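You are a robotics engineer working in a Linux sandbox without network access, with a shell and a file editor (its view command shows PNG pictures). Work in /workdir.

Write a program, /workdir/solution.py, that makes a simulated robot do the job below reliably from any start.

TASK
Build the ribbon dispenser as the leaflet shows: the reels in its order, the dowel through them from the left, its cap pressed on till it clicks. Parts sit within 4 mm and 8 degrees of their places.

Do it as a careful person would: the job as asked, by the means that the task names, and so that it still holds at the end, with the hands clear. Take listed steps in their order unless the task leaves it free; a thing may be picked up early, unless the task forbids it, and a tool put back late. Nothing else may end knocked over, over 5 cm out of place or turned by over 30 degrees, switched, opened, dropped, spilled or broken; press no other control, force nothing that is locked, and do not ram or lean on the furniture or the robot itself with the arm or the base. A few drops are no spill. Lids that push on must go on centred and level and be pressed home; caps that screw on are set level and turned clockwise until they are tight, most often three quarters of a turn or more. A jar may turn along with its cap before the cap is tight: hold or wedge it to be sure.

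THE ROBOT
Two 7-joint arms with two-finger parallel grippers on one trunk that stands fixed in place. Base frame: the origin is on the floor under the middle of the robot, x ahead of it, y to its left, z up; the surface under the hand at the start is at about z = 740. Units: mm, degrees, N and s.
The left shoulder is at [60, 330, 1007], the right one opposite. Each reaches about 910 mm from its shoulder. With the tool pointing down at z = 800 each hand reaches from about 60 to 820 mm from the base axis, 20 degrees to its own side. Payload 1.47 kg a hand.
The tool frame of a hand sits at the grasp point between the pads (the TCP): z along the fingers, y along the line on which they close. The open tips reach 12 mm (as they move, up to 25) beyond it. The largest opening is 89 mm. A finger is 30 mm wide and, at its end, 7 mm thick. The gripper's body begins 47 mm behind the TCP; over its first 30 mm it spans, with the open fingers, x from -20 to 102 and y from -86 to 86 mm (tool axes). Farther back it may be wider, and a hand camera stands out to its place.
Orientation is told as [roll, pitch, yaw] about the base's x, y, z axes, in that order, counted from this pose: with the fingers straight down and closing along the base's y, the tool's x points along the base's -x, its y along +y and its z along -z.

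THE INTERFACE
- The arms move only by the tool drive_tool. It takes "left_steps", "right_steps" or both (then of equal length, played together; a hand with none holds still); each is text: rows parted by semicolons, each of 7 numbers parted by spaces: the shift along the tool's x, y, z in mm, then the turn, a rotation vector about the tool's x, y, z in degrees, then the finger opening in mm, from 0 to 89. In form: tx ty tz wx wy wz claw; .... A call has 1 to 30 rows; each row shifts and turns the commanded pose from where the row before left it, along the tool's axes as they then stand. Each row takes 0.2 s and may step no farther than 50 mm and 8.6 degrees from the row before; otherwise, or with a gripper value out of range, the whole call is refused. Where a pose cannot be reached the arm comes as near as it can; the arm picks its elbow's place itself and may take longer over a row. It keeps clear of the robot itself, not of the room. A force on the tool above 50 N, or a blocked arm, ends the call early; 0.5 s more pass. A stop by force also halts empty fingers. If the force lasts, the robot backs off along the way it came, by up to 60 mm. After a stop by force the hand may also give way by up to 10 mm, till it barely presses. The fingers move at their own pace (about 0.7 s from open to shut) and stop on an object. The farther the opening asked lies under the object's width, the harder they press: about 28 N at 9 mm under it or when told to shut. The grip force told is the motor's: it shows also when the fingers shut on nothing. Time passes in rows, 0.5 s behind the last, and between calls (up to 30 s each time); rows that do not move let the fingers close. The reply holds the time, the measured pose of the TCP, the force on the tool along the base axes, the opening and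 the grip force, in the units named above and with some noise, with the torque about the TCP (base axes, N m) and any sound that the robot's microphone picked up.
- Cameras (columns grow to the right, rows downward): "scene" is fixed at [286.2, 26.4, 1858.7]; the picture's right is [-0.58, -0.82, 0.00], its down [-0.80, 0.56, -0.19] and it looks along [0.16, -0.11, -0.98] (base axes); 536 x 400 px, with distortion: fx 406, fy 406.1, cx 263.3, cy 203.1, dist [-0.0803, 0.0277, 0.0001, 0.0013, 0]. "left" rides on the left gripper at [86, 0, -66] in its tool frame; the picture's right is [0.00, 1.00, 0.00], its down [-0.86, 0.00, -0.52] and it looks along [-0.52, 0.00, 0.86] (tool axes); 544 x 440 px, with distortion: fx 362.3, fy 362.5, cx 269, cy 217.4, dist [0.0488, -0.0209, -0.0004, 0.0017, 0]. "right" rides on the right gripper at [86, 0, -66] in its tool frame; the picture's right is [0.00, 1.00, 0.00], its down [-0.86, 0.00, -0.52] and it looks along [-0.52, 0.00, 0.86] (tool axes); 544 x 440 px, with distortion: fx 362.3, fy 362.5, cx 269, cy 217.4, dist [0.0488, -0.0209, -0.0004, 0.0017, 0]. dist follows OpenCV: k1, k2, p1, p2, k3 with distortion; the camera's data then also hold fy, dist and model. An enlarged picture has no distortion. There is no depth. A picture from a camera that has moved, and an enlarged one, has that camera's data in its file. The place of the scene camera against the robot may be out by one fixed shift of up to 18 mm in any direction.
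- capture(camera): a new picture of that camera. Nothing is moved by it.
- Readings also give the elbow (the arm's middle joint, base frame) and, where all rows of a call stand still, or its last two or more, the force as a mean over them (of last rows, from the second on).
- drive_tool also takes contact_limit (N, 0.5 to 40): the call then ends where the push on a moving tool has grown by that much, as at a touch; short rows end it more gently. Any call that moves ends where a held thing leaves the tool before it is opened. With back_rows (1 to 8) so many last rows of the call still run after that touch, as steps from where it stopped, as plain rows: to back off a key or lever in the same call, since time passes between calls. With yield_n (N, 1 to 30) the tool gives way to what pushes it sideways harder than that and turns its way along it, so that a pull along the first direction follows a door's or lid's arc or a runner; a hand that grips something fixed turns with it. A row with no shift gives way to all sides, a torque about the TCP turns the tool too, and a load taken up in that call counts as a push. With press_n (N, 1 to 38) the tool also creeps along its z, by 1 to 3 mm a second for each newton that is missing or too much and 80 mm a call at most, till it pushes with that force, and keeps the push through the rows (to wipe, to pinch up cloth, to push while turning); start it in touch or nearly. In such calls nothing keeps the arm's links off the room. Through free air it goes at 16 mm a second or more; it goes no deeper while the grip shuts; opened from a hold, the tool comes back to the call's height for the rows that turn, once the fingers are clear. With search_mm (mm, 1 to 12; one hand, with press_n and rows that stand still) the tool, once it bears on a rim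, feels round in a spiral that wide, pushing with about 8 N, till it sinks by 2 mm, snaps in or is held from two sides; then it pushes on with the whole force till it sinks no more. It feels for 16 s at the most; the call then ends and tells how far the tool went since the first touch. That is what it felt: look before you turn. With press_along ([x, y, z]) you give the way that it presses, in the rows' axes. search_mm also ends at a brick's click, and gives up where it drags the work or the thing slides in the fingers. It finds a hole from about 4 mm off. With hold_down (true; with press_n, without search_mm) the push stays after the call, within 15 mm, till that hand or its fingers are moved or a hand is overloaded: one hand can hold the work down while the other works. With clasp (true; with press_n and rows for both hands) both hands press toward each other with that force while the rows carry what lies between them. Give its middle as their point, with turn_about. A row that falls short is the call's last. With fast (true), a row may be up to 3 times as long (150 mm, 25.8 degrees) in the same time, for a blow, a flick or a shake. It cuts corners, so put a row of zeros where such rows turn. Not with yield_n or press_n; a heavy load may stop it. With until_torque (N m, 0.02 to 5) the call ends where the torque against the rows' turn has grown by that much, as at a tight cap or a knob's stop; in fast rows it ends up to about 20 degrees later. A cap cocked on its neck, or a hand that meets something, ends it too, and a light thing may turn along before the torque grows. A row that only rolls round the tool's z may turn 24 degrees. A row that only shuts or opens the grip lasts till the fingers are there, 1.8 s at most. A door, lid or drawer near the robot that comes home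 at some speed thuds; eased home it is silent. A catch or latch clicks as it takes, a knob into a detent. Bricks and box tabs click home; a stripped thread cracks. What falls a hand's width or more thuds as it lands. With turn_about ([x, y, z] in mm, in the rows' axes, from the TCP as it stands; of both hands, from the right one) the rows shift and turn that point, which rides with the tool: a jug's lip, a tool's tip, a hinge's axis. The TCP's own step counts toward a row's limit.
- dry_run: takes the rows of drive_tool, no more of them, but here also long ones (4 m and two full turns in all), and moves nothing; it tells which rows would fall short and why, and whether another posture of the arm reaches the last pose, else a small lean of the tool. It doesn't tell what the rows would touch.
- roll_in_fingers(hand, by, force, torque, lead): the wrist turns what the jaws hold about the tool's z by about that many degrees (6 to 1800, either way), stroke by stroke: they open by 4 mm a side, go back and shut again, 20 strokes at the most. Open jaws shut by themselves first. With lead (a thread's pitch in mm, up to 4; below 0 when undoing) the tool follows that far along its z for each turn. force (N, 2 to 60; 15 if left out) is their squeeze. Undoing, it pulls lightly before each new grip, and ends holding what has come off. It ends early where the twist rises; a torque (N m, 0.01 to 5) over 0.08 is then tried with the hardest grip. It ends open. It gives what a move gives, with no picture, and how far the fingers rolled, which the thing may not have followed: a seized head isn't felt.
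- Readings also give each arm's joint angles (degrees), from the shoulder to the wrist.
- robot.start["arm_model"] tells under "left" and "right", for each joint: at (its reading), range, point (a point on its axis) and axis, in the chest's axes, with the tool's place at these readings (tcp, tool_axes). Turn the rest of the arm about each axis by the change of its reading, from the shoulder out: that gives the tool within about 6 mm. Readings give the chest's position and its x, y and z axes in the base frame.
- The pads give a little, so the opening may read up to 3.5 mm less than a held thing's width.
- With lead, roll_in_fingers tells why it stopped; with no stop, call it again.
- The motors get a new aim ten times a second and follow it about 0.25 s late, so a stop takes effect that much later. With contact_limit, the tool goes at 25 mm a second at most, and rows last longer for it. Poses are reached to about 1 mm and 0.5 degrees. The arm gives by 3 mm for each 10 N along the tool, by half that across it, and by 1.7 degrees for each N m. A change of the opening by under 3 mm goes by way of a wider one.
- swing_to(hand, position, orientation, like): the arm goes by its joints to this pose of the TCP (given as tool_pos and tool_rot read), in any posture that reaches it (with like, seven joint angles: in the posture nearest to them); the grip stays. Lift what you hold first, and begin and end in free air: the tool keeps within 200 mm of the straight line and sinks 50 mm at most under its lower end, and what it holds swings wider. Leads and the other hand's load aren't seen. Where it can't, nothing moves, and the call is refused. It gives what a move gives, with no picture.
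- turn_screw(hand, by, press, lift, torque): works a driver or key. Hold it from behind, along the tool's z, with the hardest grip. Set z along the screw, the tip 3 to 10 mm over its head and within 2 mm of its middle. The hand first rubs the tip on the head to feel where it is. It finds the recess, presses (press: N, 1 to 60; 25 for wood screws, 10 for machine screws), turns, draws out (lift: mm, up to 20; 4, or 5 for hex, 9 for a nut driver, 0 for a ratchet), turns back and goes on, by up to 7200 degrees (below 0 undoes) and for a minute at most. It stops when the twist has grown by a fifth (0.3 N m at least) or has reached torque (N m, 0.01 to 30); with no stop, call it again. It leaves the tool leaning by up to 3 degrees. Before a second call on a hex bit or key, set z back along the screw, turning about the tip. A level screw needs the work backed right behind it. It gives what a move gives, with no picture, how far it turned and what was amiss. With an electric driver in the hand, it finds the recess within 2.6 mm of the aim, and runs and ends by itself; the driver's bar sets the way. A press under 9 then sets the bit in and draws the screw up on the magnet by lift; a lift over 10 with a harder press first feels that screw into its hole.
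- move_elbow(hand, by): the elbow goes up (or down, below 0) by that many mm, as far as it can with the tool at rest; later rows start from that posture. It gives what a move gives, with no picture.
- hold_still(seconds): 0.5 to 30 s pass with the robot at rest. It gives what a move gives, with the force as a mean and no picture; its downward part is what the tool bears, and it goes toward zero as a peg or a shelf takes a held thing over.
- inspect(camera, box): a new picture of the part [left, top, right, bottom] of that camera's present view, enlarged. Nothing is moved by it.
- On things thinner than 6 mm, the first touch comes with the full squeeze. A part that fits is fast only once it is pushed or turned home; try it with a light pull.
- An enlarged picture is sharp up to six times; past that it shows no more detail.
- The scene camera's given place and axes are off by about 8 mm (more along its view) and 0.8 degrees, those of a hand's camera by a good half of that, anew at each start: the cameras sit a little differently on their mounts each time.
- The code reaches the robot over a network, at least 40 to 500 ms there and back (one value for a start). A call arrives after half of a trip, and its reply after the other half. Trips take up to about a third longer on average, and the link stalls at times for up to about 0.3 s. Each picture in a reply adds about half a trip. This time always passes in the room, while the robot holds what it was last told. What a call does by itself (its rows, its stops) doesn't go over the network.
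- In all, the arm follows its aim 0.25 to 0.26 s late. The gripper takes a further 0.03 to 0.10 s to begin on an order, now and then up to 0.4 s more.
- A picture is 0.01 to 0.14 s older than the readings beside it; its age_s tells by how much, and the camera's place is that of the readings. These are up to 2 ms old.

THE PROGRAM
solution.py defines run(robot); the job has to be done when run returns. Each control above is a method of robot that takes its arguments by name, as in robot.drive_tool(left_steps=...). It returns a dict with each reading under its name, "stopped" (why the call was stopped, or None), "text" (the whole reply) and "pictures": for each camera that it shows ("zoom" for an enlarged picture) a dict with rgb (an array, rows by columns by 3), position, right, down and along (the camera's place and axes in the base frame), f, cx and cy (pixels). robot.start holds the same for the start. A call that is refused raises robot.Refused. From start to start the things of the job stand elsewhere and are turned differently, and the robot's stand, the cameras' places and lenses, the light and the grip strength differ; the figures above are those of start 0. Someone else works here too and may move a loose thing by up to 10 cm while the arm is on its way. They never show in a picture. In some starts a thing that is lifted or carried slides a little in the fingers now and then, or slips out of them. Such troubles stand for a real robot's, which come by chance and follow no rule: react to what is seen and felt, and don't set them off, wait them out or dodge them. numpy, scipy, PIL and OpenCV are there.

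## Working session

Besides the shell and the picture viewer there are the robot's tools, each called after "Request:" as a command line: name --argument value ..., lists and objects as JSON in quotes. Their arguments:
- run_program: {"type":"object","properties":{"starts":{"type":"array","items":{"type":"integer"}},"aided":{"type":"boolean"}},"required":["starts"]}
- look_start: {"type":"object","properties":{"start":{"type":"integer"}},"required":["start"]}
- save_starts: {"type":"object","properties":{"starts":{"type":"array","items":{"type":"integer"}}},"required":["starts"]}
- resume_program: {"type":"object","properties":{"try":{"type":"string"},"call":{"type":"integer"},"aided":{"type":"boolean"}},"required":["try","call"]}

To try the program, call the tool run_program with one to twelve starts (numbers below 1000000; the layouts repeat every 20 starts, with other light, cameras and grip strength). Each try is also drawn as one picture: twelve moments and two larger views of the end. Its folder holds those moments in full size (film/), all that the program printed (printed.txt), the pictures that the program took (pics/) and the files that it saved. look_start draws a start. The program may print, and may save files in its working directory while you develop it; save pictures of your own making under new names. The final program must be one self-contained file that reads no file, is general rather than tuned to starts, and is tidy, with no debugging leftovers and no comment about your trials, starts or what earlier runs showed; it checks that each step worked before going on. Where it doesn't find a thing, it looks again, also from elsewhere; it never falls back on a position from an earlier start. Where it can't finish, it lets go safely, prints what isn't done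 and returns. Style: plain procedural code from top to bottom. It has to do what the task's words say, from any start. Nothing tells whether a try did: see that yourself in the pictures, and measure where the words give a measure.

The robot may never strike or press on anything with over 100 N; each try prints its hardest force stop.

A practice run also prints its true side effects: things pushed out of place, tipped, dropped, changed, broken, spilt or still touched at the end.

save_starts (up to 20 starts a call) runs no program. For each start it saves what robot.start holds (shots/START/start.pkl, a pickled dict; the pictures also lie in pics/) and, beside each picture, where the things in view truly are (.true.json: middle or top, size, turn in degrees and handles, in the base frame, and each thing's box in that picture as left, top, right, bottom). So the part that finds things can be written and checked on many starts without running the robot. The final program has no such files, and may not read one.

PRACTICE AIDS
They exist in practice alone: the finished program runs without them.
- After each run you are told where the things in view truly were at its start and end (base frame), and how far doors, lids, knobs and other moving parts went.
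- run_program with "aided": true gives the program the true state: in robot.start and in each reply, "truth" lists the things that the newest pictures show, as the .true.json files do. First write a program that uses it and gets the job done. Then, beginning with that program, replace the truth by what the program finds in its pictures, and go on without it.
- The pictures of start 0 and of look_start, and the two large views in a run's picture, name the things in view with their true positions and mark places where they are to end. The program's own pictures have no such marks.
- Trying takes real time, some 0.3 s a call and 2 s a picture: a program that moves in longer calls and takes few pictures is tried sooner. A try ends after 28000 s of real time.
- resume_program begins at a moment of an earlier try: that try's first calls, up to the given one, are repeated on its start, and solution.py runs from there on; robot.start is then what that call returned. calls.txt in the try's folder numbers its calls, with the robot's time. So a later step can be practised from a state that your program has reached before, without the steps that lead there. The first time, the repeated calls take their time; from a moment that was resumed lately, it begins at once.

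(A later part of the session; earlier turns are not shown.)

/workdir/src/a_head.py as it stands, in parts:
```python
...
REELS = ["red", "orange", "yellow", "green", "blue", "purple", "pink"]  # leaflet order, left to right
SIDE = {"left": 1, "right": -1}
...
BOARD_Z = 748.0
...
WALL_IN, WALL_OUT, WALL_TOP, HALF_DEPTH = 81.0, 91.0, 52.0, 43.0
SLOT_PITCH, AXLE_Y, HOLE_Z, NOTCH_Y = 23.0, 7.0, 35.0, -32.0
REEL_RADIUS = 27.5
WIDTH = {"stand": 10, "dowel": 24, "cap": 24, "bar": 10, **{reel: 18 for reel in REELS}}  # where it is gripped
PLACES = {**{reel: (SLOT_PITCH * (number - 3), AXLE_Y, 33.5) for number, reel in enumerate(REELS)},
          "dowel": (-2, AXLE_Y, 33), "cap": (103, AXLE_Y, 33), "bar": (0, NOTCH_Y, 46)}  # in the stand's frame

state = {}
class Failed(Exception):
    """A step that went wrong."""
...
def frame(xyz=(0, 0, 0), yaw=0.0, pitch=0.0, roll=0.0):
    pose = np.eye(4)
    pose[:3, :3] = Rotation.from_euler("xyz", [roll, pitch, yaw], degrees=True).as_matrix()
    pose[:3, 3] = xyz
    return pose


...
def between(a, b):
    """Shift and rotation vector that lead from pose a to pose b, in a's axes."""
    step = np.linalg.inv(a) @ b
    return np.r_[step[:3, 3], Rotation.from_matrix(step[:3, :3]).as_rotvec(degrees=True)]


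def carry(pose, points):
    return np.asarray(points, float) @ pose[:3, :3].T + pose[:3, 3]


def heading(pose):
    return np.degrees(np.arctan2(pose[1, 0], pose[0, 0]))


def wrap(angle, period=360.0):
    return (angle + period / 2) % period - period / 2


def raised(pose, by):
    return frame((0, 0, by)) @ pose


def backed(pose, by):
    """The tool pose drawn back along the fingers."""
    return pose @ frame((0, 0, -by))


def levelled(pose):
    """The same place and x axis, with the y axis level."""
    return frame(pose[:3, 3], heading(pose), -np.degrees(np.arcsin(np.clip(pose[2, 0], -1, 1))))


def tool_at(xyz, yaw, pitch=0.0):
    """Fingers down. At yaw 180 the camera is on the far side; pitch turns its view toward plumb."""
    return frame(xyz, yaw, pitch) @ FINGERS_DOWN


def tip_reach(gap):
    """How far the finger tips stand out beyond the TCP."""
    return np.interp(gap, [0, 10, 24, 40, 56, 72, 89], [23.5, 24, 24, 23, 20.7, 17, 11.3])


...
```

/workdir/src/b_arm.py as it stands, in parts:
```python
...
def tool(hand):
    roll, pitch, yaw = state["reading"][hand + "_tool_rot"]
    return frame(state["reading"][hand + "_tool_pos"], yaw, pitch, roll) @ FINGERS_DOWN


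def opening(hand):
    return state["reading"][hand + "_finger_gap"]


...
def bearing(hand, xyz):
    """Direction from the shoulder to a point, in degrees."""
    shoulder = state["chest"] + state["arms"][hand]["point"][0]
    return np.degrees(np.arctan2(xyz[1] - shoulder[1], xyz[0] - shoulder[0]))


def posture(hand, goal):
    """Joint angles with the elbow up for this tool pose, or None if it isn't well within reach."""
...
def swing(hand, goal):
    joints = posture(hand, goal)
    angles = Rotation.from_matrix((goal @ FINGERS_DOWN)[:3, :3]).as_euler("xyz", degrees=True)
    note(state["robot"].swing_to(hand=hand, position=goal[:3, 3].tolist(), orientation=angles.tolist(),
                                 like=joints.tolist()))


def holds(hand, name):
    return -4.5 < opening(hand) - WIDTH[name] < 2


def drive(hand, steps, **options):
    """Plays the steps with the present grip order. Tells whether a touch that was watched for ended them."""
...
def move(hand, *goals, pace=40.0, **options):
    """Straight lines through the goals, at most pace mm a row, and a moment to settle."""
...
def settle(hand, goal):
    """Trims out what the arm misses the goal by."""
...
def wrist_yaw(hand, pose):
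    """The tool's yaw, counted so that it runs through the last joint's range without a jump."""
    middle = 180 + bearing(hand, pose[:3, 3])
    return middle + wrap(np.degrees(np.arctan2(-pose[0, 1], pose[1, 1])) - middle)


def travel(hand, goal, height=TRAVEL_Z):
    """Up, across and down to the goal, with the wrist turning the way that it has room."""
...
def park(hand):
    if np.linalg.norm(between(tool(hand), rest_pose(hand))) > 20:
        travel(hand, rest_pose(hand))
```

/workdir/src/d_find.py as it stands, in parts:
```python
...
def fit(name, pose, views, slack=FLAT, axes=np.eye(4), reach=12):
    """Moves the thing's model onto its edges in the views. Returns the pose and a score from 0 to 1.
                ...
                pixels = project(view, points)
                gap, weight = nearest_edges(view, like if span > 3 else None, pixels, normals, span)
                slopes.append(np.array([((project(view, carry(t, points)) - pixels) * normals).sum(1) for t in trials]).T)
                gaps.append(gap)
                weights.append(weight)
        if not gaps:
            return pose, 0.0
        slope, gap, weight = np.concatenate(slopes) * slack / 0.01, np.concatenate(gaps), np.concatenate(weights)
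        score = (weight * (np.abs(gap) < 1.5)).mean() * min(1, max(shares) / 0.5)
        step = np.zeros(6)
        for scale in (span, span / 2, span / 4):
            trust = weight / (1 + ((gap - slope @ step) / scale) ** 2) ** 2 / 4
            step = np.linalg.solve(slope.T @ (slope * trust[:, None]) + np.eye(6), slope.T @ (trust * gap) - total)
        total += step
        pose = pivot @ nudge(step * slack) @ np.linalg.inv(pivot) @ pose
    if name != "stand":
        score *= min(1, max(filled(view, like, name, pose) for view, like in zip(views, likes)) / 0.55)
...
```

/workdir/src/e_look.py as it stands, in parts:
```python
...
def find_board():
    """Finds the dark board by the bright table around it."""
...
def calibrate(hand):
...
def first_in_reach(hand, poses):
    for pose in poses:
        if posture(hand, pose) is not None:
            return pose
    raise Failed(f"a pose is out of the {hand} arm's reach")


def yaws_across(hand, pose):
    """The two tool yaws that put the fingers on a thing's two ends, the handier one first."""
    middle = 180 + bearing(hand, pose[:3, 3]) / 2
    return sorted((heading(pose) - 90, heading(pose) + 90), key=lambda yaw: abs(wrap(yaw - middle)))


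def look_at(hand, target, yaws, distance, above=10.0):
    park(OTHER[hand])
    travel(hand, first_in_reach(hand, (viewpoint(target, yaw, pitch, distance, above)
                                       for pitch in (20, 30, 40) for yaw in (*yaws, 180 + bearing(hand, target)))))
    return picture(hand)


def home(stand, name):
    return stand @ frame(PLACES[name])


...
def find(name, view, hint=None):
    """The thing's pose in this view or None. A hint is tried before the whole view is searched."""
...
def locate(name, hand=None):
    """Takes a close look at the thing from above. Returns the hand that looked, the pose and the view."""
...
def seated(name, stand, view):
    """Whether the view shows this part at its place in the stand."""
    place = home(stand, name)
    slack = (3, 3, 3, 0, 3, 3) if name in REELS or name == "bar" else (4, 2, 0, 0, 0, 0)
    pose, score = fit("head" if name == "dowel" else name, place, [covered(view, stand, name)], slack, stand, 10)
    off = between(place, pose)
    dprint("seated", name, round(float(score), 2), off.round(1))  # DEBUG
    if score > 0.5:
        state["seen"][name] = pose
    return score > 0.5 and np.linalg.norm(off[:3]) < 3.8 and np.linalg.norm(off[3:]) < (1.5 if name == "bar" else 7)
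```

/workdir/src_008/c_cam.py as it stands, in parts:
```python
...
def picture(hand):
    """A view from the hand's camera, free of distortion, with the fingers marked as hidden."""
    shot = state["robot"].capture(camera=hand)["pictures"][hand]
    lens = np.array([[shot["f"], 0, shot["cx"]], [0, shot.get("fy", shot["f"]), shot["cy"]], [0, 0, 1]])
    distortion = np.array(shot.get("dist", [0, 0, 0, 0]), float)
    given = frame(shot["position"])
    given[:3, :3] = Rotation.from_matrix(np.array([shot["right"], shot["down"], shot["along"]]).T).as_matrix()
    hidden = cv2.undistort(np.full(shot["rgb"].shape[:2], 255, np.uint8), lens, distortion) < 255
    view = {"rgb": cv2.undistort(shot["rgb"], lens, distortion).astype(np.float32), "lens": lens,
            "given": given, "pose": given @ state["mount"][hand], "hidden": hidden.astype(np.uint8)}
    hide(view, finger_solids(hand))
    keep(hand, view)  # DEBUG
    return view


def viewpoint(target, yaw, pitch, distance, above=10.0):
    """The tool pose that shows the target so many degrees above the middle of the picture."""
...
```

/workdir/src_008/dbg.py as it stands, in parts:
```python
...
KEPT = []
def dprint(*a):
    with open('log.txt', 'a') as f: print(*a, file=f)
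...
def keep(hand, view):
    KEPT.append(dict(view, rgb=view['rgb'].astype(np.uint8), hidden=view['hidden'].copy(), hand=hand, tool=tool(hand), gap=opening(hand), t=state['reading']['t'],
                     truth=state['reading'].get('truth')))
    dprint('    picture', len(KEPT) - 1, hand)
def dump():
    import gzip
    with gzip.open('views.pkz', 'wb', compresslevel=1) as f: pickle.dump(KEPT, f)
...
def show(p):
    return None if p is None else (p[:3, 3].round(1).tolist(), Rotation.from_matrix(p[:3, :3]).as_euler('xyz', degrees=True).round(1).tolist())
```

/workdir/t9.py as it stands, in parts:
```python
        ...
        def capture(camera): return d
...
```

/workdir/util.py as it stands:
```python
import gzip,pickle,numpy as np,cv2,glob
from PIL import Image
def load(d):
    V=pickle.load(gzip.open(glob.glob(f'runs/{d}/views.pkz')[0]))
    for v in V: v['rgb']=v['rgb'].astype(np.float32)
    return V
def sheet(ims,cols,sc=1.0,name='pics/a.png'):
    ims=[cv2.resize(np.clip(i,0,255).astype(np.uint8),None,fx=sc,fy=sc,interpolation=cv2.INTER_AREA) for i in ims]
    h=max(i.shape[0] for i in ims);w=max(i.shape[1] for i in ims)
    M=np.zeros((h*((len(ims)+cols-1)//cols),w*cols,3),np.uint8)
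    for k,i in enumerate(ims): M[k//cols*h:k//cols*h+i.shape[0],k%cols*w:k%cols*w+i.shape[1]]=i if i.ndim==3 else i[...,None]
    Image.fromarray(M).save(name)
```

View /workdir/pics/a.png

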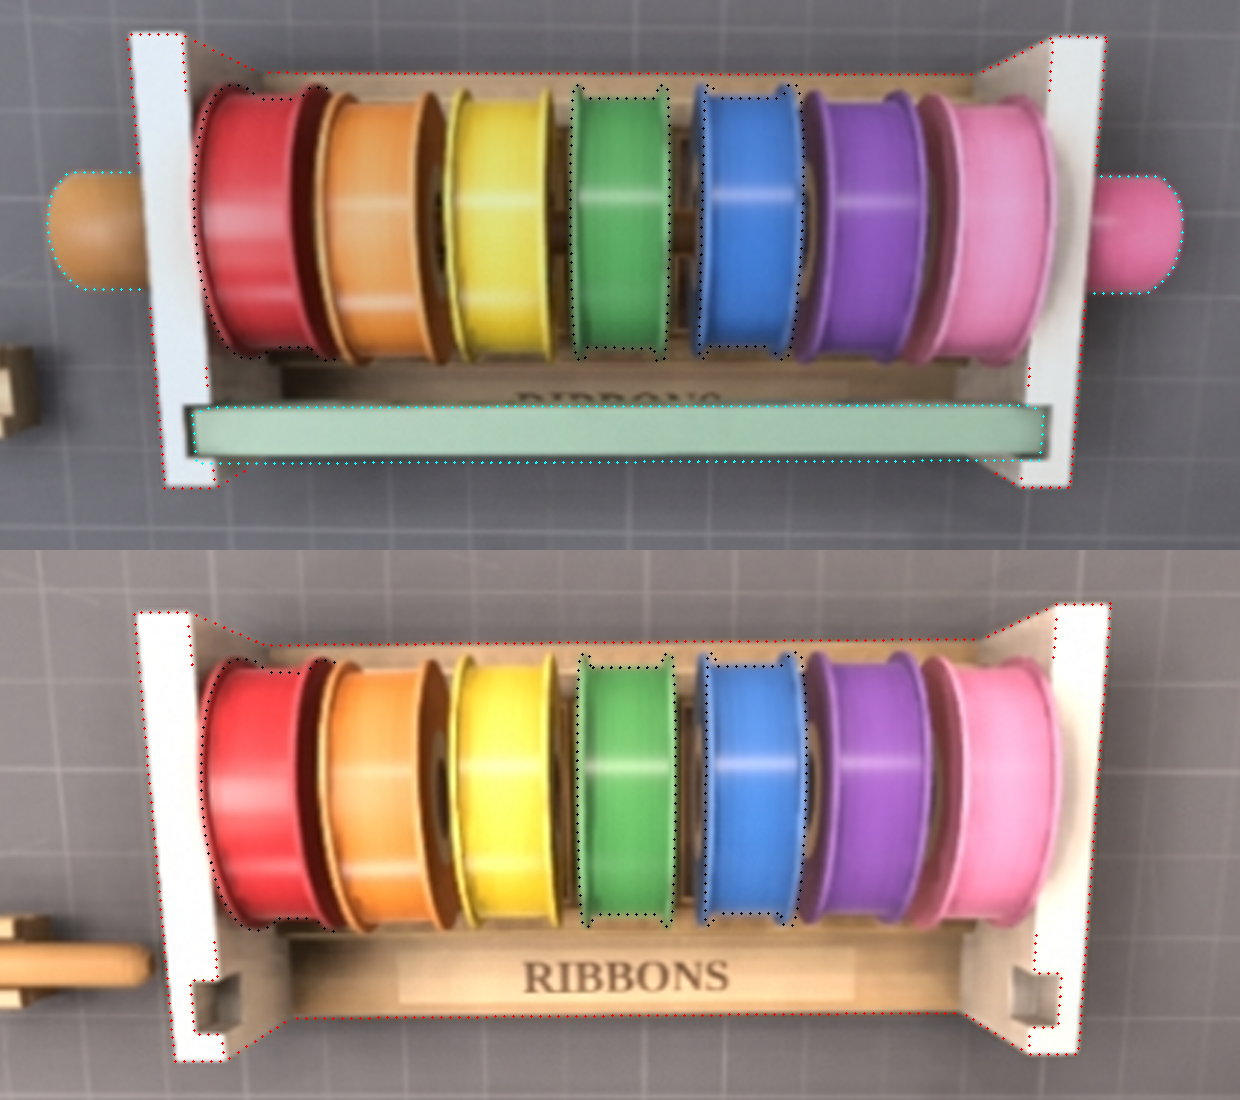

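```bash
cd /workdir; python3 - <<'EOF'
def sub(path, a, b):
    s = open(path).read(); assert s.count(a) == 1, (path, a, s.count(a)); open(path, 'w').write(s.replace(a, b))
sub('src/a_head.py', '(SLOT_PITCH * (number - 3), AXLE_Y, 33.5)', '(SLOT_PITCH * (number - 3), 8, 34)')
sub('src/a_head.py', '"dowel": (-2, AXLE_Y, 33), "cap": (103, AXLE_Y, 33), "bar": (0, NOTCH_Y, 46)}', '"dowel": (-3, AXLE_Y, 33), "cap": (103, AXLE_Y, 33), "bar": (0, NOTCH_Y, 45)}')
sub('src/d_find.py', 'min(1, max(shares) / 0.5)', 'min(1, max(shares) / (0.28 if name == "stand" and state["fitted"] else 0.5))')
sub('src/e_look.py', 'np.linalg.norm(off[:3]) < 3.8 and np.linalg.norm(off[3:]) < (1.5 if name == "bar" else 7)', 'np.abs(off[:3]).max() < 4 and np.linalg.norm(off[3:]) < (2 if name == "bar" else 7.5)')
EOF
cat > src/f_steps.py <<'EOF'


# ---------------------------------------------------------------- handling

def take(hand, name, pose, view, grasp, gap):
    """Comes down on the thing, after a second look from just above it, and shuts the fingers on it."""
    hold = np.linalg.inv(pose) @ grasp
    state["grip"][hand] = gap
    travel(hand, backed(grasp, 45), height=BOARD_Z + 120)
    if name != "stand":
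        before = pose
        pose, score = fit(name, pose, [view, picture(hand)], (5, 5, 5, 0, 3, 5), pose, 10)
        dprint("again", name, round(float(score), 2), between(before, pose).round(1), show(pose))  # DEBUG
        state["seen"][name] = pose = levelled(pose)
        if score < 0.6:
            raise Failed(f"the {name} is no longer where it was seen")
    settle(hand, backed(pose @ hold, 45))
    shut_on(hand, name, pose, pose @ hold)


def shut_on(hand, name, pose, grasp):
    if move(hand, grasp, pace=6, contact_limit=6):
        raise Failed(f"the fingers met something on the way to the {name}")
    settle(hand, grasp)
    gap = state["grip"][hand]
    grip(hand, 0)
    if not holds(hand, name):
        grip(hand, gap)
        raise Failed(f"the fingers missed the {name}")
    seat = np.linalg.inv(grasp) @ pose
    seat[:3, 3] = carry(np.linalg.inv(tool(hand)), pose[:3, 3]) * (1, name == "stand", 1) + seat[:3, 3] * (0, 0, 0)
    if name == "stand":
        seat = np.linalg.inv(grasp) @ pose
    state["load"][hand] = {"name": name, "seat": seat, "from": pose, "gap": gap}


def carried(hand):
    return tool(hand) @ state["load"][hand]["seat"]


def tool_for(hand, pose):
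    """The tool pose that brings the carried thing to this pose."""
    return pose @ np.linalg.inv(state["load"][hand]["seat"])


def remeasure(hand, views):
    """Finds how the carried thing sits in the fingers now."""
    load = state["load"][hand]
    slack = (6, 1.5, 6, 0, 6, 1) if load["name"] == "dowel" else (6, 0.3, 6, 0, 0 if load["name"] in REELS else 4, 0)
    pose, score = fit(load["name"], carried(hand), views, slack, tool(hand), 18)
    dprint("held", load["name"], round(float(score), 2), between(tool(hand) @ frame(load["seat"][:3, 3]), pose @ frame() @ np.linalg.inv(load["seat"]) @ frame(load["seat"][:3, 3])).round(1))  # DEBUG
    if score < 0.5:
        raise Failed(f"the {load['name']} can't be made out in the fingers")
    load["seat"] = np.linalg.inv(tool(hand)) @ pose


def let_go(hand, gap=None):
    load = state["load"].pop(hand)
    state["seen"][load["name"]] = tool(hand) @ load["seat"]
    grip(hand, gap or load["gap"])
    move(hand, raised(tool(hand), 45), pace=15)
    state["grip"][hand] = 89


def put_back(hand):
    """Sets the carried thing down where it was taken from."""
    goal = tool_for(hand, state["load"][hand]["from"])
    if np.linalg.norm(between(tool(hand), goal)[:3]) > 10:
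        travel(hand, raised(goal, 45))
        move(hand, goal, pace=4, contact_limit=4)
    let_go(hand)


def free_hands():
    """After a step went wrong: both hands end empty and above the work."""
    for hand in SIDE:
        for _ in range(3):
            try:
                if hand in state["load"]:
                    put_back(hand)
                if opening(hand) < 5:
                    grip(hand, 20)
                move(hand, raised(tool(hand), max(0, BOARD_Z + 120 - tool(hand)[2, 3])), pace=15)
                state["grip"][hand] = 89
                break
            except (Failed, state["robot"].Refused) as trouble:
                print("While clearing up:", trouble)


# ---------------------------------------------------------------- the steps of the leaflet

def building_place():
    """Between the racks and the parts' rests, facing the robot, as near its middle as may be."""
    return state["board"] @ frame((-15, np.clip(-state["board"][1, 3], -85, 5), 0), -90)


def stands_well(stand):
    off = between(building_place(), stand)
    return np.linalg.norm(off[:2]) < 15 and abs(off[5]) < 7


def place_stand():
    """Lifts the stand by an end wall and sets it down with its front toward the robot."""
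    goal = building_place()
    _, stand, _ = locate("stand")
    if stands_well(stand):
        return
    options = []
    for hand in SIDE:
        for end in (1,) if state["fitted"] else (-1, 1):
            for yaw in (90, -90):
                hold = tool_at((86 * end, 0, WALL_TOP), yaw)
                for part in (1, 0.5):
                    aim = goal @ frame(yaw=between(goal, stand)[5] * (1 - part))
                    joints = [posture(hand, raised(pose @ hold, up)) for pose in (stand, aim) for up in (0, 80)]
                    if all(j is not None for j in joints):
                        outside = carry(np.linalg.inv(state["board"]) @ stand, (110 * end, 0, 0))
                        camera = carry(np.linalg.inv(state["board"]) @ stand @ hold, (102, 0, 0))
                        cost = (max(abs(j[6]) for j in joints) / 10 + 40 * (1 - part) + max(0, camera[0] - 200)
                                + max(0, abs(outside[1]) - 130) * (outside[0] > 30) + max(0, 60 - joints[0][3]))
                        options.append((cost, hand, hold, aim))
    if not options:
        raise Failed("the stand is out of reach")
    _, hand, hold, aim = min(options, key=lambda option: option[0])
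    _, seen, view = locate("stand", hand)
    if np.linalg.norm(between(stand, seen)) > 10:
        raise Failed("the stand has been moved")
    take(hand, "stand", seen, view, seen @ hold, 34)
    turn = wrist_yaw(hand, aim @ hold) - wrist_yaw(hand, seen @ hold)
    path = [frame(seen[:3, 3] + part * (aim[:3, 3] - seen[:3, 3]) + (0, 0, 72), heading(seen) + part * turn) @ hold
            for part in np.linspace(0, 1, 2 + int(abs(turn) // 15))]
    move(hand, *path, raised(aim @ hold, 15), pace=25)
    move(hand, raised(aim @ hold, -2), pace=3, contact_limit=5)
    let_go(hand)
    state["seen"]["stand"] = aim
    locate("stand", hand)


def place_reel(reel):
    hand, pose, view = locate(reel)
    grasp = first_in_reach(hand, (backed(tool_at(pose[:3, 3], yaw, pitch), REEL_RADIUS - 10 + tip_reach(18))
                                  for pitch in (15, 30) for yaw in yaws_across(hand, pose)))
    take(hand, reel, pose, view, grasp, 36)
    move(hand, raised(tool(hand), 45), pace=15)
    for shift in (0, 1.2, -1.2):
        _, stand, view = locate("stand", hand)
        remeasure(hand, [view])
        centre = state["load"][hand]["seat"][:3, 3]
        place = home(stand, reel) @ frame((shift, -1, 0))
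        goal = tool_at(place[:3, 3], yaws_across(hand, place)[0]) @ frame((-centre[0], 0, -centre[2]))
        # The fingers don't fit between two reels: they stop just over the neighbours and the reel slides home.
        goal[2, 3] = max(goal[2, 3], place[2, 3] + REEL_RADIUS + tip_reach(18) + 1.5)
        if posture(hand, goal) is None:
            raise Failed("the stand is out of reach")
        move(hand, raised(goal, 55))
        settle(hand, raised(goal, 55))
        if not move(hand, raised(goal, 14), pace=5, contact_limit=4):
            settle(hand, raised(goal, 14))
            move(hand, goal, pace=3, contact_limit=4)
        dprint("above", between(goal, tool(hand)).round(1))  # DEBUG
        if tool(hand)[2, 3] < goal[2, 3] + 2.5:
            let_go(hand, 23)
            return hand
        move(hand, raised(goal, 55), pace=15)
    raise Failed(f"the {reel} reel doesn't go into its slot")


def dowel_grasp(pose):
    return pose @ tool_at((-106, 0, tip_reach(24) - 9), 0)


def thread_dowel():
    """The left hand pushes the dowel in while the right hand's fingers back the far wall."""
    _, pose, view = locate("dowel", "left")
    take("left", "dowel", pose, view, dowel_grasp(pose), 44)
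    move("left", raised(tool("left"), 60), pace=15)
    stand = state["seen"]["stand"]
    ready = frame((-212, AXLE_Y, HOLE_Z))
    travel("left", tool_for("left", stand @ ready), height=BOARD_Z + 100)
    for shift in ((0, 0), (0, -1.5), (1.5, 0), (-1.5, 0)):
        views = []
        for pitch, x in ((35, -90), (0, -110), (20, -40)):
            travel("right", viewpoint(carry(stand, (x, 0, 26)), 180, pitch, 235))
            views.append(picture("right"))
        seen = find("stand", views[-1], stand)
        if seen is None or np.linalg.norm(between(stand, seen)) > 15:
            raise Failed("the stand has been moved")
        stand = seen
        remeasure("left", views)
        state["grip"]["right"] = 40
        backing = stand @ tool_at((WALL_OUT + 17.5, AXLE_Y, 22 + tip_reach(40)), -90 + 90)
        travel("right", raised(backing, 45))
        if move("right", backing, pace=6, contact_limit=5):
            raise Failed("the fingers met something beside the stand")
        start = stand @ frame((0, *shift)) @ ready
        move("left", tool_for("left", start))
        settle("left", tool_for("left", start))
        for ahead in (70, 140, 195, 209):
            if move("left", tool_for("left", start @ frame((ahead, 0, 0))), pace=5, contact_limit=4):
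                break
        short = PLACES["dowel"][0] - between(stand, carried("left"))[0]
        dprint("in", round(short, 1), between(stand, carried("left")).round(1))  # DEBUG
        move("right", raised(backing, 50), pace=15)
        state["grip"]["right"] = 89
        if short < 3:
            let_go("left")
            return "right"
        move("left", tool_for("left", start), pace=8)
    raise Failed("the dowel doesn't go through")


def squeeze(by):
    """Both hands move toward each other. Returns the force between them and whether a click was heard."""
    clicked = False
    line = tool("left")[:3, 3] - tool("right")[:3, 3]
    line = line * (1, 1, 0) / np.linalg.norm(line[:2])
    for hand in SIDE:
        drive(hand, [np.r_[-SIDE[hand] * by * line @ tool(hand)[:3, :3], 0, 0, 0], np.zeros(6), np.zeros(6)])
        clicked |= any(sound in state["reading"]["text"] for sound in ("snap", "click"))
    forces = np.subtract(state["reading"]["left_wrist_force"], state["reading"]["right_wrist_force"])
    return forces @ line / 2, clicked


def press_cap():
    """The left hand holds the dowel's head while the right hand presses the cap on and tries it with a pull."""
    _, pose, view = locate("cap", "right")
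    pose = frame(pose[:3, 3], heading(state["board"]) - 90)
    take("right", "cap", pose, view, pose @ tool_at((6, 0, tip_reach(24) - 4), 180), 40)
    move("right", raised(tool("right"), 50), pace=15)
    _, stand, view = locate("stand", "right")
    if not seated("dowel", stand, view):
        raise Failed("the dowel is not in its place")
    remeasure("right", [view])
    dowel = state["seen"]["dowel"]
    place = stand @ frame((between(stand, dowel)[0] + 107, AXLE_Y, 33.7))
    travel("right", tool_for("right", place @ frame((30, 0, 0))), height=BOARD_Z + 90)
    state["grip"]["left"] = 44
    grasp = dowel_grasp(home(stand, "dowel") @ frame((-1, 0, 0)))
    travel("left", backed(grasp, 45))
    settle("left", backed(grasp, 45))
    shut_on("left", "dowel", dowel, grasp)
    remeasure("right", [picture("right")])
    for shift in ((0, 0), (0, 2), (2, 0), (-2, 0), (0, -2)):
        start = tool_for("right", place @ frame((22, *shift)))
        move("right", start)
        settle("right", start)
        move("right", tool_for("right", place @ frame((3, *shift))), pace=2, contact_limit=4)
        dprint("on", between(place, carried("right")).round(1))  # DEBUG
        if between(place, carried("right"))[0] < 8:
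            break
    else:
        move("right", start)
        raise Failed("the cap doesn't go on the dowel")
    clicked = False
    for _ in range(16):
        force, click = squeeze(2)
        clicked |= click
        dprint("   press", round(force, 1), clicked)  # DEBUG
        if force > (12 if clicked else 20):
            break
    span = np.linalg.norm(between(tool("left"), tool("right"))[:3])
    for _ in range(14):
        force, _ = squeeze(-2)
        parted = np.linalg.norm(between(tool("left"), tool("right"))[:3]) - span
        dprint("   pull", round(force, 1), round(parted, 1))  # DEBUG
        if force < -2.5 or parted > 5:
            break
    if force > -2.5:
        move("right", start)
        raise Failed("the cap didn't click home")
    squeeze(-force * 0.7)
    let_go("right")
    let_go("left")
    return "right"


def bar_pose(place, along, first, second):
    """The bar shifted along itself, with its two ends off their places by (sideways, up)."""
    (y1, z1), (y2, z2) = first, second
    return place @ frame((along, (y1 + y2) / 2, (z1 + z2) / 2), np.degrees((y1 - y2) / 172), np.degrees((z2 - z1) / 172))


def place_bar():
    """The bar fits tightly: one end is rubbed into its notch and pushed home, then the other."""
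    hand, pose, view = locate("bar")
    grasp = first_in_reach(hand, (backed(tool_at(pose[:3, 3], yaw + 90), tip_reach(10) - 2.5)
                                  for yaw in sorted(yaws_across(hand, pose), key=lambda yaw: abs(wrap(yaw - 90 - bearing(hand, pose[:3, 3]))))))
    take(hand, "bar", pose, view, grasp, 28)
    move(hand, raised(tool(hand), 70), pace=15)
    for _ in range(3):
        _, stand, view = locate("stand", hand)
        remeasure(hand, [view])
        level = tool_at((0, 0, 0), 0)
        places = [home(stand, "bar") @ frame(yaw=yaw) for yaw in (0, 180)]
        place = min(places, key=lambda p: abs(wrap(wrist_yaw(hand, tool_for(hand, p)) - 180 - bearing(hand, p[:3, 3]))))
        start = tool_for(hand, bar_pose(place, -2, (0, 17), (0, 27)))
        travel(hand, start)
        settle(hand, start)
        picture(hand)  # DEBUG
        sways = (0, 1.5, -1.5, 2, -2, 2, -2, 1.5, -1.5, 0)
        path = [bar_pose(place, -2, (sway, up), (sway, up + 10)) for sway, up in zip(sways, np.linspace(13, 4, 10))]
        path += [bar_pose(place, along, (0, 1.5), (0, 13.5)) for along in (-2, 1.5)]
        path += [bar_pose(place, 1, (0, 1), (sway, up)) for sway, up in zip(sways, np.linspace(12.5, 4, 10))]
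        move(hand, *(tool_for(hand, pose) for pose in path), pace=1.5, contact_limit=9)
        dprint("rubbed", between(place, carried(hand)).round(1))  # DEBUG
        move(hand, tool_for(hand, raised(place, -1)), pace=1.5, contact_limit=4)
        dprint("bar", between(place, carried(hand)).round(1))  # DEBUG
        if carried(hand)[2, 3] < place[2, 3] + 3:
            let_go(hand, 13.5)
            return hand
        move(hand, start, pace=5)
    raise Failed("the guide bar doesn't go into the notches")


def review(hand):
    """Looks at the stand; only the parts that are seen at their places count as fitted."""
    _, stand, view = locate("stand", hand)
    amiss = [name for name in state["fitted"] if not seated(name, stand, view)]
    if amiss:
        view = look_at(hand, carry(stand, (0, 0, 26)), [yaws_across(hand, stand)[0] + 20 * SIDE[hand]], 260)
        amiss = [name for name in amiss if not seated(name, stand, view)]
    state["fitted"] = [name for name in state["fitted"] if name not in amiss]
    if amiss:
        raise Failed("not at its place: " + ", ".join(amiss))


def next_step():
    for hand in SIDE:
        if hand not in state["mount"]:
            calibrate(hand)
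    name = next(name for name in PLACES if name not in state["fitted"])
    if "stand" not in state["seen"] or not stands_well(state["seen"]["stand"]) and REELS[-1] not in state["fitted"]:
        place_stand()
        return
    hand = place_reel(name) if name in REELS else {"dowel": thread_dowel, "cap": press_cap, "bar": place_bar}[name]()
    state["fitted"].append(name)
    review(hand)


def run(robot):
    start = robot.start
    state.update(robot=robot, reading=start, arms=start["arm_model"], chest=np.array(start["chest position"]),
                 grip={"left": 89, "right": 89}, mount={}, load={}, seen={}, overview=[], fitted=[])
    try:  # DEBUG
        for hand in SIDE:
            swing(hand, tool_at((420, 330 * SIDE[hand], 1100), 180, 20))
        find_board()
        troubles = 0
        while len(state["fitted"]) < len(PLACES) and troubles < 5:
            try:
                next_step()
            except (Failed, robot.Refused) as trouble:
                troubles += 1
                print(round(state["reading"]["t"]), "Trouble:", str(trouble)[:100])
                dprint("TROUBLE", trouble)  # DEBUG
                free_hands()
        for hand in SIDE:
            park(hand)
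        missing = [name for name in PLACES if name not in state["fitted"]]
        print("Not done: " + ", ".join(missing) if missing else "The dispenser is built.")
    finally:  # DEBUG
        dump()  # DEBUG
EOF
python3 - <<'EOF'
def sub(path, a, b):
    s = open(path).read(); assert s.count(a) == 1, (path, a, s.count(a)); open(path, 'w').write(s.replace(a, b))
sub('/workdir/src/f_steps.py', '''    seat = np.linalg.inv(grasp) @ pose
    seat[:3, 3] = carry(np.linalg.inv(tool(hand)), pose[:3, 3]) * (1, name == "stand", 1) + seat[:3, 3] * (0, 0, 0)
    if name == "stand":
        seat = np.linalg.inv(grasp) @ pose
''', '''    seat = np.linalg.inv(grasp) @ pose
    seat[[0, 2], 3] -= between(grasp, tool(hand))[[0, 2]]
''')
sub('/workdir/src/f_steps.py', '-90 + 90)', '0)')
sub('/workdir/src/f_steps.py', '        level = tool_at((0, 0, 0), 0)\n', '')
sub('/workdir/src/c_cam.py', 'given @ state["mount"][hand]', 'given @ state["mount"].get(hand, np.eye(4))')
sub('/workdir/src/dbg.py', '''    dprint('    picture', len(KEPT) - 1, hand)''', '''    dprint('    picture', len(KEPT) - 1, hand)''')
sub('/workdir/src/c_cam.py', '''    shot = state["robot"].capture(camera=hand)["pictures"][hand]
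''', '''    shot = state["robot"].capture(camera=hand)
    state["truth"] = shot.get("truth")  # DEBUG
    shot = shot["pictures"][hand]
''')
sub('/workdir/src/dbg.py', "state['reading'].get('truth')", "state.get('truth')")
EOF
./mk.sh e_look.py dbg.py f_steps.py; python3 -c "import solution"
```

```text
(no output)
```

Request:
run_program --starts '[0,2,5]' --aided true

```text
start 0: the program ran to its end; ended at 651 s after 287 calls; force stops 0; side effects: none; picture: runs/011_start0/film.png
truly, at the start (base frame, mm): ribbon stand middle [544.0, -100.0, 774.0], turned 84.0 degrees; red satin reel middle [603.0, 154.0, 781.0], turned -175.0 degrees; orange satin reel middle [601.0, -368.0, 781.0], turned -175.0 degrees; yellow satin reel middle [602.0, 64.0, 781.0], turned -175.0 degrees; green satin reel middle [603.0, 199.0, 781.0], turned -175.0 degrees; blue satin reel middle [601.0, -413.0, 781.0], turned -175.0 degrees; purple satin reel middle [601.0, -323.0, 781.0], turned -175.0 degrees; pink satin reel middle [602.0, 109.0, 781.0], turned -175.0 degrees; long dowel middle [447.0, 105.0, 765.0], turned -86.0 degrees; guide bar middle [387.0, -138.0, 761.0], turned -90.0 degrees; dowel cap middle [446.0, -359.0, 764.0], turned -90.0 degrees; grey project board middle [492.0, -118.0, 757.0], turned -90.0 degrees
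truly, at the end (base frame, mm): ribbon stand middle [481.0, -109.0, 774.0], turned -90.0 degrees; red satin reel middle [490.0, -39.0, 781.0], turned -179.0 degrees; orange satin reel middle [490.0, -63.0, 781.0], turned 180.0 degrees; yellow satin reel middle [488.0, -85.0, 782.0], turned 180.0 degrees; green satin reel middle [489.0, -110.0, 782.0], turned -180.0 degrees; blue satin reel middle [490.0, -134.0, 781.0], turned 180.0 degrees; purple satin reel middle [490.0, -157.0, 781.0], turned 180.0 degrees; pink satin reel middle [489.0, -179.0, 782.0], turned 180.0 degrees; long dowel middle [488.0, -104.0, 781.0], turned -23.0 degrees; guide bar middle [387.0, -138.0, 761.0], turned -90.0 degrees; dowel cap middle [446.0, -358.0, 764.0], turned -90.0 degrees; grey project board middle [492.0, -118.0, 757.0], turned -90.0 degrees
630 Trouble: a pose is out of the right arm's reach
635 Trouble: a pose is out of the right arm's reach
638 Trouble: a pose is out of the right arm's reach
641 Trouble: a pose is out of the right arm's reach
644 Trouble: a pose is out of the right arm's reach
Not done: cap, bar

start 2: the program ran to its end; ended at 715 s after 348 calls; force stops 0; side effects: none; picture: runs/011_start2/film.png
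truly, at the start (base frame, mm): ribbon stand middle [621.0, -157.0, 774.0], turned -72.0 degrees; red satin reel middle [659.0, 199.0, 781.0], turned -179.0 degrees; orange satin reel middle [666.0, -323.0, 781.0], turned -179.0 degrees; yellow satin reel middle [661.0, 109.0, 781.0], turned -179.0 degrees; green satin reel middle [659.0, 244.0, 781.0], turned -179.0 degrees; blue satin reel middle [666.0, -368.0, 781.0], turned -179.0 degrees; purple satin reel middle [665.0, -278.0, 781.0], turned -179.0 degrees; pink satin reel middle [660.0, 154.0, 781.0], turned -179.0 degrees; long dowel middle [505.0, 148.0, 765.0], turned -85.0 degrees; guide bar middle [448.0, -96.0, 761.0], turned -89.0 degrees; dowel cap middle [511.0, -316.0, 764.0], turned -89.0 degrees; grey project board middle [553.0, -75.0, 757.0], turned -89.0 degrees
truly, at the end (base frame, mm): ribbon stand middle [538.0, -69.0, 774.0], turned -90.0 degrees; red satin reel middle [546.0, 0.0, 782.0], turned -179.0 degrees; orange satin reel middle [544.0, -23.0, 782.0], turned -180.0 degrees; yellow satin reel middle [547.0, -45.0, 781.0], turned -179.0 degrees; green satin reel middle [546.0, -70.0, 782.0], turned -180.0 degrees; blue satin reel middle [545.0, -94.0, 781.0], turned -180.0 degrees; purple satin reel middle [545.0, -117.0, 782.0], turned -180.0 degrees; pink satin reel middle [546.0, -141.0, 782.0], turned -179.0 degrees; long dowel middle [545.0, -65.0, 781.0], turned 1.0 degrees; guide bar middle [506.0, -70.0, 793.0], turned -90.0 degrees; dowel cap middle [546.0, -172.0, 781.0], turned -180.0 degrees
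The dispenser is built.

start 5: the program ran to its end; ended at 628 s after 342 calls; force stops 0; side effects: none; picture: runs/011_start5/film.png
truly, at the start (base frame, mm): ribbon stand middle [564.0, -156.0, 774.0], turned 87.0 degrees; red satin reel middle [659.0, 227.0, 781.0], turned 179.0 degrees; orange satin reel middle [661.0, -295.0, 781.0], turned 179.0 degrees; yellow satin reel middle [660.0, 137.0, 781.0], turned 179.0 degrees; green satin reel middle [659.0, 272.0, 781.0], turned 179.0 degrees; blue satin reel middle [661.0, -340.0, 781.0], turned 179.0 degrees; purple satin reel middle [661.0, -250.0, 781.0], turned 179.0 degrees; pink satin reel middle [659.0, 182.0, 781.0], turned 179.0 degrees; long dowel middle [504.0, 177.0, 765.0], turned -85.0 degrees; guide bar middle [445.0, -66.0, 761.0], turned -90.0 degrees; dowel cap middle [506.0, -287.0, 764.0], turned -90.0 degrees; grey project board middle [550.0, -46.0, 757.0], turned -90.0 degrees
truly, at the end (base frame, mm): ribbon stand middle [536.0, -43.0, 774.0], turned -88.0 degrees; red satin reel middle [542.0, 26.0, 781.0], turned -178.0 degrees; orange satin reel middle [542.0, 3.0, 782.0], turned -178.0 degrees; yellow satin reel middle [543.0, -20.0, 782.0], turned -178.0 degrees; green satin reel middle [544.0, -44.0, 781.0], turned -179.0 degrees; blue satin reel middle [545.0, -67.0, 781.0], turned -179.0 degrees; purple satin reel middle [544.0, -89.0, 782.0], turned -177.0 degrees; pink satin reel middle [545.0, -113.0, 782.0], turned -178.0 degrees; long dowel middle [543.0, -39.0, 781.0], turned -178.0 degrees; guide bar middle [504.0, -44.0, 793.0], turned -88.0 degrees; dowel cap middle [546.0, -145.0, 781.0], turned 80.0 degrees
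The dispenser is built.
```

```bash
cd /workdir; for k in 0 2 5; do echo == $k; grep -vE "^    [lr] |picture|^seated|^find|press|pull" runs/011_start$k/log.txt | cut -c1-110 | grep -vE "^above|^again|^held (red|or|ye|gr|bl|pu|pi)" | head -40; done; grep -E "^above|^again|^held" runs/011_start0/log.txt | cut -c1-70
```

```text
== 0
board 0.65 ([496.0, -112.0, 748.0], [0.0, 0.0, 0.0])
mount left [-0.26 -3.82  4.08 -0.48  0.7  -0.23] -0.06 0.86
mount right [ 1.94  0.12 -4.65 -0.19  0.64 -0.24] 0.14 0.86
   elbow 36
held dowel 0.99 [-0.2 -0.3  0.6  0.   0.5 -0.5]
in 0.3 [-3.3  6.7 34.9 -0.2 -0.1 -0. ]
TROUBLE a pose is out of the right arm's reach
TROUBLE a pose is out of the right arm's reach
TROUBLE a pose is out of the right arm's reach
TROUBLE a pose is out of the right arm's reach
TROUBLE a pose is out of the right arm's reach
== 2
board 0.78 ([552.0, -72.0, 748.0], [0.0, 0.0, 1.0])
mount left [ 1.77 -3.88 -1.75 -0.38 -0.08  0.61] 0.13 0.91
mount right [ 0.21 -0.62  0.27 -0.32  0.27  0.18] 0.72 0.91
   elbow 38
   elbow 61
held dowel 0.94 [-0.4 -0.1 -0.2  0.   0.   0.2]
in 0.5 [-3.5  6.9 35.4 -0.2 -0.2  0. ]
held cap 0.78 [-0.8  0.1  0.  -0.   0.   0. ]
held cap 0.98 [ 0.   0.2  0.  -0.  -0.   0. ]
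on [ 2.4 -0.1  0.4  0.1  0.3 -0. ]
held bar 0.89 [ 0.   0.5  4.8 -0.   0.6  0. ]
rubbed [ 0.9 -0.3  5.4 -0.1  0.9  0.1]
bar [ 0.2 -0.5 -1.8 -0.1 -0.1 -0.2]
== 5
board 0.8 ([548.0, -44.0, 748.0], [0.0, 0.0, 0.0])
mount left [ 1.52  0.01  3.65  0.28 -0.04  0.38] -0.41 0.89
mount right [ 1.51 -0.42 -1.36  0.13  0.23 -0.27] 0.23 0.83
   elbow 31
held dowel 1.0 [-1.5  0.   0.   0.   0.3  0.1]
in -0.0 [-3.   7.7 35.  -0.3 -0.3  0.2]
held cap 0.85 [-0.1  0.1  0.6  0.  -0.  -0. ]
   elbow 51
held cap 0.96 [-0.3 -0.2 -0.6  0.   0.2 -0. ]
on [ 2.7 -0.  -0.  -0.1  0.2  0.2]
held bar 0.98 [-0.5 -0.1  3.4 -0.   0.4  0. ]
rubbed [-0.3  0.7  4.8  0.1  1.2  0.2]
bar [ 0.  -0.2 -0.2  0.  -0.2  0. ]
again red 0.98 [ 0.1 -0.1  1.9 -0.  -0.1  0.1] ([602.5, 153.7, 782.9],
held red 0.96 [-0.1  0.3  0.4  0.  -0.   0. ]
above [-0.   1.4 -3.7  0.2 -0.3 -0.2]
held red 0.99 [-0.1 -0.   0.1  0.   0.   0. ]
above [-0.4  0.8 -3.7  0.2  0.   0.1]
held red 0.96 [ 0.2 -0.  -0.1 -0.   0.   0. ]
above [ 0.3 -1.2  0.3  0.3  0.2 -0. ]
again orange 0.72 [-0.3  0.2 -0.4  0.  -1.1  1. ] ([601.5, -368.7, 780
held orange 0.93 [ 1.   0.3 -1.9 -0.  -0.  -0. ]
above [ 0.4  0.4 -0.1  0.1  0.2  0.1]
again yellow 0.93 [ 0.1  0.2  1.9 -0.  -0.2 -0.1] ([602.1, 63.8, 782.9
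held yellow 0.93 [ 0.2  0.3  0.   0.   0.  -0. ]
above [-0.6  0.6 -0.7  0.  -0.1  0.3]
again green 0.75 [-0.  -0.1 -0.1  0.  -0.   0. ] ([602.0, 198.7, 780.9
held green 0.98 [ 0.9  0.1 -1.2  0.   0.   0. ]
above [-0.2  0.6  0.2 -0.2  0.1  0.2]
again blue 0.98 [-0.2 -0.1  1.4 -0.  -0.1 -0.1] ([601.3, -413.7, 782.4
held blue 0.97 [ 0.6  0.2 -0.   0.  -0.   0. ]
above [ 0.2 -0.5  0.1  0.1  0.3 -0.3]
again purple 0.99 [-0.1  0.   1.7 -0.   0.  -0.1] ([601.6, -323.5, 782
held purple 0.96 [ 0.3  0.2  0.3 -0.  -0.  -0. ]
above [ 0.3  0.  -0.1  0.1 -0.2  0.1]
again pink 0.88 [ 0.1 -1.2  2.3  0.  -0.2  0.1] ([602.4, 108.9, 783.3]
held pink 0.92 [-0.1  0.1  0.1 -0.   0.   0. ]
above [-0.4  0.6  0.3 -0.1 -0.1  0.1]
again dowel 0.95 [-0.3  0.2  0.5 -0.  -0.5 -0.1] ([446.9, 104.6, 765.5
held dowel 0.99 [-0.2 -0.3  0.6  0.   0.5 -0.5]
```

```bash
cd /workdir; grep -B12 -m1 TROUBLE runs/011_start0/log.txt | cut -c1-150; echo; grep -E "^find" runs/011_start0/log.txt | cut -c1-100 | awk '$3<0.8'; grep -E "^seated" runs/011_start2/log.txt | tail -10;  grep -E "^seated" runs/011_start5/log.txt | tail -10
```

```text
seated green 0.99 [ 0.7 -0.3  0.6 -0.  -0.1  0.3]
seated blue 0.82 [ 2.7  0.5  1.1 -0.  -2.3 -0.5]
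seated purple 1.0 [ 2.   0.7  1.2 -0.  -0.1 -0. ]
seated pink 0.87 [ 0.5  0.2  0.8 -0.  -0.3  0.2]
seated dowel 1.0 [-1.5  0.1 -0.   0.   0.  -0. ]
find cap 0.74 ([590.1, 109.4, 764.0], [0.0, 0.0, 89.9])
    r 625.5 [535.4, 110.2, 863.2] [0.0, 19.8, -180.0] F [-0.6, 1.2, 0.1] g 88.9 0.1 q [22, 35, 30, 94, -44, 48, 74]  
    picture 51 right
find cap 0.0 ([591.3, 108.9, 764.0], [0.0, 0.0, 90.4])
    r 630.4 [485.3, -111.1, 1043.4] [0.0, 19.8, -180.0] F [-0.2, -1.1, -0.1] g 88.9 0.1 q [1, -15, 27, 124, -3, 52, 30]  
    picture 52 right
find cap 1.0 ([447.4, -359.6, 764.0], [0.0, 0.0, 90.2])
TROUBLE a pose is out of the right arm's reach

find red 0.44 ([602.5, 111.8, 781.0], [0.0, 0.0, 84.8])
find red 0.47 ([602.2, 110.2, 781.0], [0.0, 0.0, 88.5])
find red 0.0 None
find orange 0.0 None
find green 0.69 ([601.9, 198.7, 781.0], [0.0, 0.0, 89.9])
find blue 0.0 None
find purple 0.0 None
find cap 0.74 ([590.1, 109.4, 764.0], [0.0, 0.0, 89.9])
find cap 0.0 ([591.3, 108.9, 764.0], [0.0, 0.0, 90.4])
seated red 0.84 [-0.6  0.6  0.9  0.   0.3  0.1]
seated orange 0.96 [-0.1 -0.9  0.5  0.  -0.1 -0.1]
seated yellow 0.91 [-1.   0.8  1.4  0.   0.5  0.4]
seated green 0.99 [ 0.7  0.4  0.9 -0.   0.2 -0.2]
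seated blue 0.77 [ 2.4 -0.4  0.4 -0.  -2.4 -0.1]
seated purple 0.98 [ 1.5 -0.8  1.1  0.   0.1 -0.2]
seated pink 0.92 [ 1.1 -0.9  0.4 -0.  -0.3  0.4]
seated dowel 1.0 [-0.8  0.2  0.   0.   0.   0. ]
seated cap 1.0 [-1.  0.  0.  0.  0.  0.]
seated bar 0.68 [-0.2 -1.7 -2.2 -0.  -0.1  0.1]
seated red 0.96 [ 0.6  0.4 -0.   0.   0.5 -1.4]
seated orange 0.93 [-0.1 -0.6  0.2  0.   0.1  0. ]
seated yellow 0.91 [-0.3  0.4  0.9  0.   0.2  0. ]
seated green 0.92 [ 1.   0.   0.9  0.   0.1 -0.3]
seated blue 0.88 [ 1.3  0.5  0.7 -0.  -0.1 -0.5]
seated purple 0.9 [ 0.6 -0.5  0.5  0.   0.1  1.4]
seated pink 0.93 [ 0.9 -1.2  0.5  0.   0.1 -0.1]
seated dowel 1.0 [-0.8  0.3  0.   0.   0.  -0. ]
seated cap 1.0 [-1.  -0.1  0.   0.   0.  -0. ]
seated bar 0.68 [-0.  -1.3 -2.5  0.   0.2  0.4]
```

```bash
cd /workdir; grep -E "again bar|find bar|again cap" -A1 runs/011_start[25]/log.txt | cut -c1-150 | grep -v "^--"; python3 -c "
from util import *
import solution as s
for k in (2,5):
    V=load(f'011_start{k}')
    for i in range(len(V)-5,len(V)):
        v=V[i]; T={t['name']:t for t in v['truth']['things']} if isinstance(v['truth'],dict) else {t['name']:t for t in v['truth']}
        b=T.get('guide bar')
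        print(k,i,v['gap'],b and (b['centre'],b['tilt'],s.carry(np.linalg.inv(v['tool']),b['centre']).round(1)))
    print([(n[:3],t['tilt'],t['foot_top_z']) for n,t in T.items()])
rm=[V[i]['rgb'] for i in range(len(V)-5,len(V))]
sheet(rm[:4],2)
"
```

```text
runs/011_start2/log.txt:again cap 0.99 [ 0.1 -0.2 -0.2 -0.  -0.9  0.4] ([510.4, -316.3, 763.8], [-0.0, -0.9, -88.9])
runs/011_start2/log.txt-    r 558.8 [511.5, -321.4, 828.9] [0.1, 0.6, 90.8] F [0.2, -0.2, 0.3] g 39.7 0.0 q [-39, 12, 40, 131, -12, 41, 100]  
runs/011_start2/log.txt:find bar 0.59 ([449.0, -94.0, 761.0], [0.0, 0.0, 90.2])
runs/011_start2/log.txt-    r 656.6 [394.4, -96.1, 889.6] [0.0, 19.8, -179.6] F [0.7, -0.6, 0.1] g 88.5 0.2 q [-9, -21, 50, 151, 7, 27, 35]  
runs/011_start2/log.txt:find bar 0.97 ([447.9, -95.8, 761.0], [0.0, 0.0, 90.7])
runs/011_start2/log.txt-    r 662.0 [450.3, -94.7, 825.6] [0.2, 0.3, -89.4] F [0.2, 0.5, -0.7] g 28.4 0.1 q [2, 11, 29, 131, -8, 40, -54]  
runs/011_start2/log.txt:again bar 0.99 [-0.7 -0.1 -1.4 -0.   0.4 -0.1] ([448.0, -96.6, 759.6], [-0.0, 0.4, 90.7])
runs/011_start2/log.txt-    r 663.8 [448.5, -96.2, 826.0] [0.0, -0.6, -89.3] F [0.6, -0.6, -0.1] g 28.4 0.1 q [3, 11, 29, 131, -9, 40, -53]  
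runs/011_start5/log.txt:again cap 0.98 [ 0.1  0.2 -0.5 -0.  -0.8 -0.4] ([506.4, -286.2, 763.5], [-0.0, -0.8, -90.2])
runs/011_start5/log.txt-    r 489.5 [506.2, -292.7, 828.6] [-0.1, 0.5, 89.7] F [-0.2, 0.2, 0.1] g 39.6 0.0 q [-27, 10, 32, 132, -9, 40, 102]  
runs/011_start5/log.txt:find bar 0.63 ([445.1, -63.3, 761.0], [0.0, 0.0, 89.7])
runs/011_start5/log.txt-    r 577.7 [392.1, -64.0, 890.2] [-0.1, 19.8, -179.9] F [-0.2, -0.4, -0.8] g 88.9 0.0 q [-8, -16, 51, 148, -2, 28, 46]  
runs/011_start5/log.txt:find bar 0.97 ([445.7, -66.9, 761.0], [0.0, 0.0, 90.3])
runs/011_start5/log.txt-    r 582.6 [445.9, -67.5, 826.6] [0.3, 0.0, -89.9] F [-0.3, 0.7, 0.8] g 27.4 0.1 q [2, 13, 32, 128, -11, 41, -48]  
runs/011_start5/log.txt:again bar 1.0 [ 1.   0.  -1.5 -0.   0.5 -0.1] ([445.7, -66.0, 759.5], [-0.0, 0.5, 90.2])
runs/011_start5/log.txt-    r 584.0 [445.5, -65.1, 826.3] [0.0, -0.8, -89.9] F [-0.1, 0.3, -0.4] g 27.4 0.0 q [3, 14, 32, 127, -12, 42, -47]  
2 59 88.5 ([448.0, -96.0, 761.0], 0, array([  6.9,   0.3, 139.2]))
2 60 28.4 ([448.0, -96.0, 761.0], 0, array([-1.6, -2.5, 64.6]))
2 61 9.9 ([491.0, -72.0, 898.0], 21, array([ 0.3,  0.1, 19.2]))
2 62 9.9 ([505.0, -72.0, 821.0], 4, array([ 0.4, -0.4, 19.5]))
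2 63 88.4 ([506.0, -70.0, 793.0], 0, array([-22.8,   0.3, 125. ]))
[('rib', 0, [748.0, 800.0]), ('red', 90, [746.0, 818.0]), ('ora', 90, [746.0, 818.0]), ('yel', 90, [746.0, 817.0]), ('gre', 90, [746.0, 818.0]), ('blu', 90, [746.0, 817.0]), ('pur', 90, [746.0, 818.0]), ('pin', 90, [748.0, 816.0]), ('lon', 90, [769.0, 793.0]), ('gui', 0, [788.0, 798.0]), ('dow', 90, [768.0, 793.0]), ('gre', 0, [740.0, 774.0]), ('lea', 0, [740.0, 1005.0])]
5 58 88.9 ([445.0, -66.0, 761.0], 0, array([  6. ,   2.3, 139.5]))
5 59 27.4 ([445.0, -66.0, 761.0], 0, array([ 1.5, -1.2, 65.6]))
5 60 10.1 ([488.0, -44.0, 898.0], 21, array([-0.8, -0.3, 19.9]))
5 61 10.1 ([504.0, -46.0, 820.0], 3, array([-0.4,  0.5, 19.8]))
5 62 88.5 ([504.0, -44.0, 793.0], 0, array([-23.5,  -0.4, 124.8]))
[('rib', 0, [748.0, 800.0]), ('red', 90, [746.0, 817.0]), ('ora', 90, [747.0, 817.0]), ('yel', 90, [747.0, 817.0]), ('gre', 90, [746.0, 817.0]), ('blu', 90, [746.0, 817.0]), ('pur', 90, [748.0, 817.0]), ('pin', 90, [747.0, 817.0]), ('lon', 90, [768.0, 793.0]), ('gui', 0, [788.0, 798.0]), ('dow', 90, [769.0, 793.0]), ('gre', 0, [740.0, 774.0]), ('lea', 0, [740.0, 1005.0])]
```

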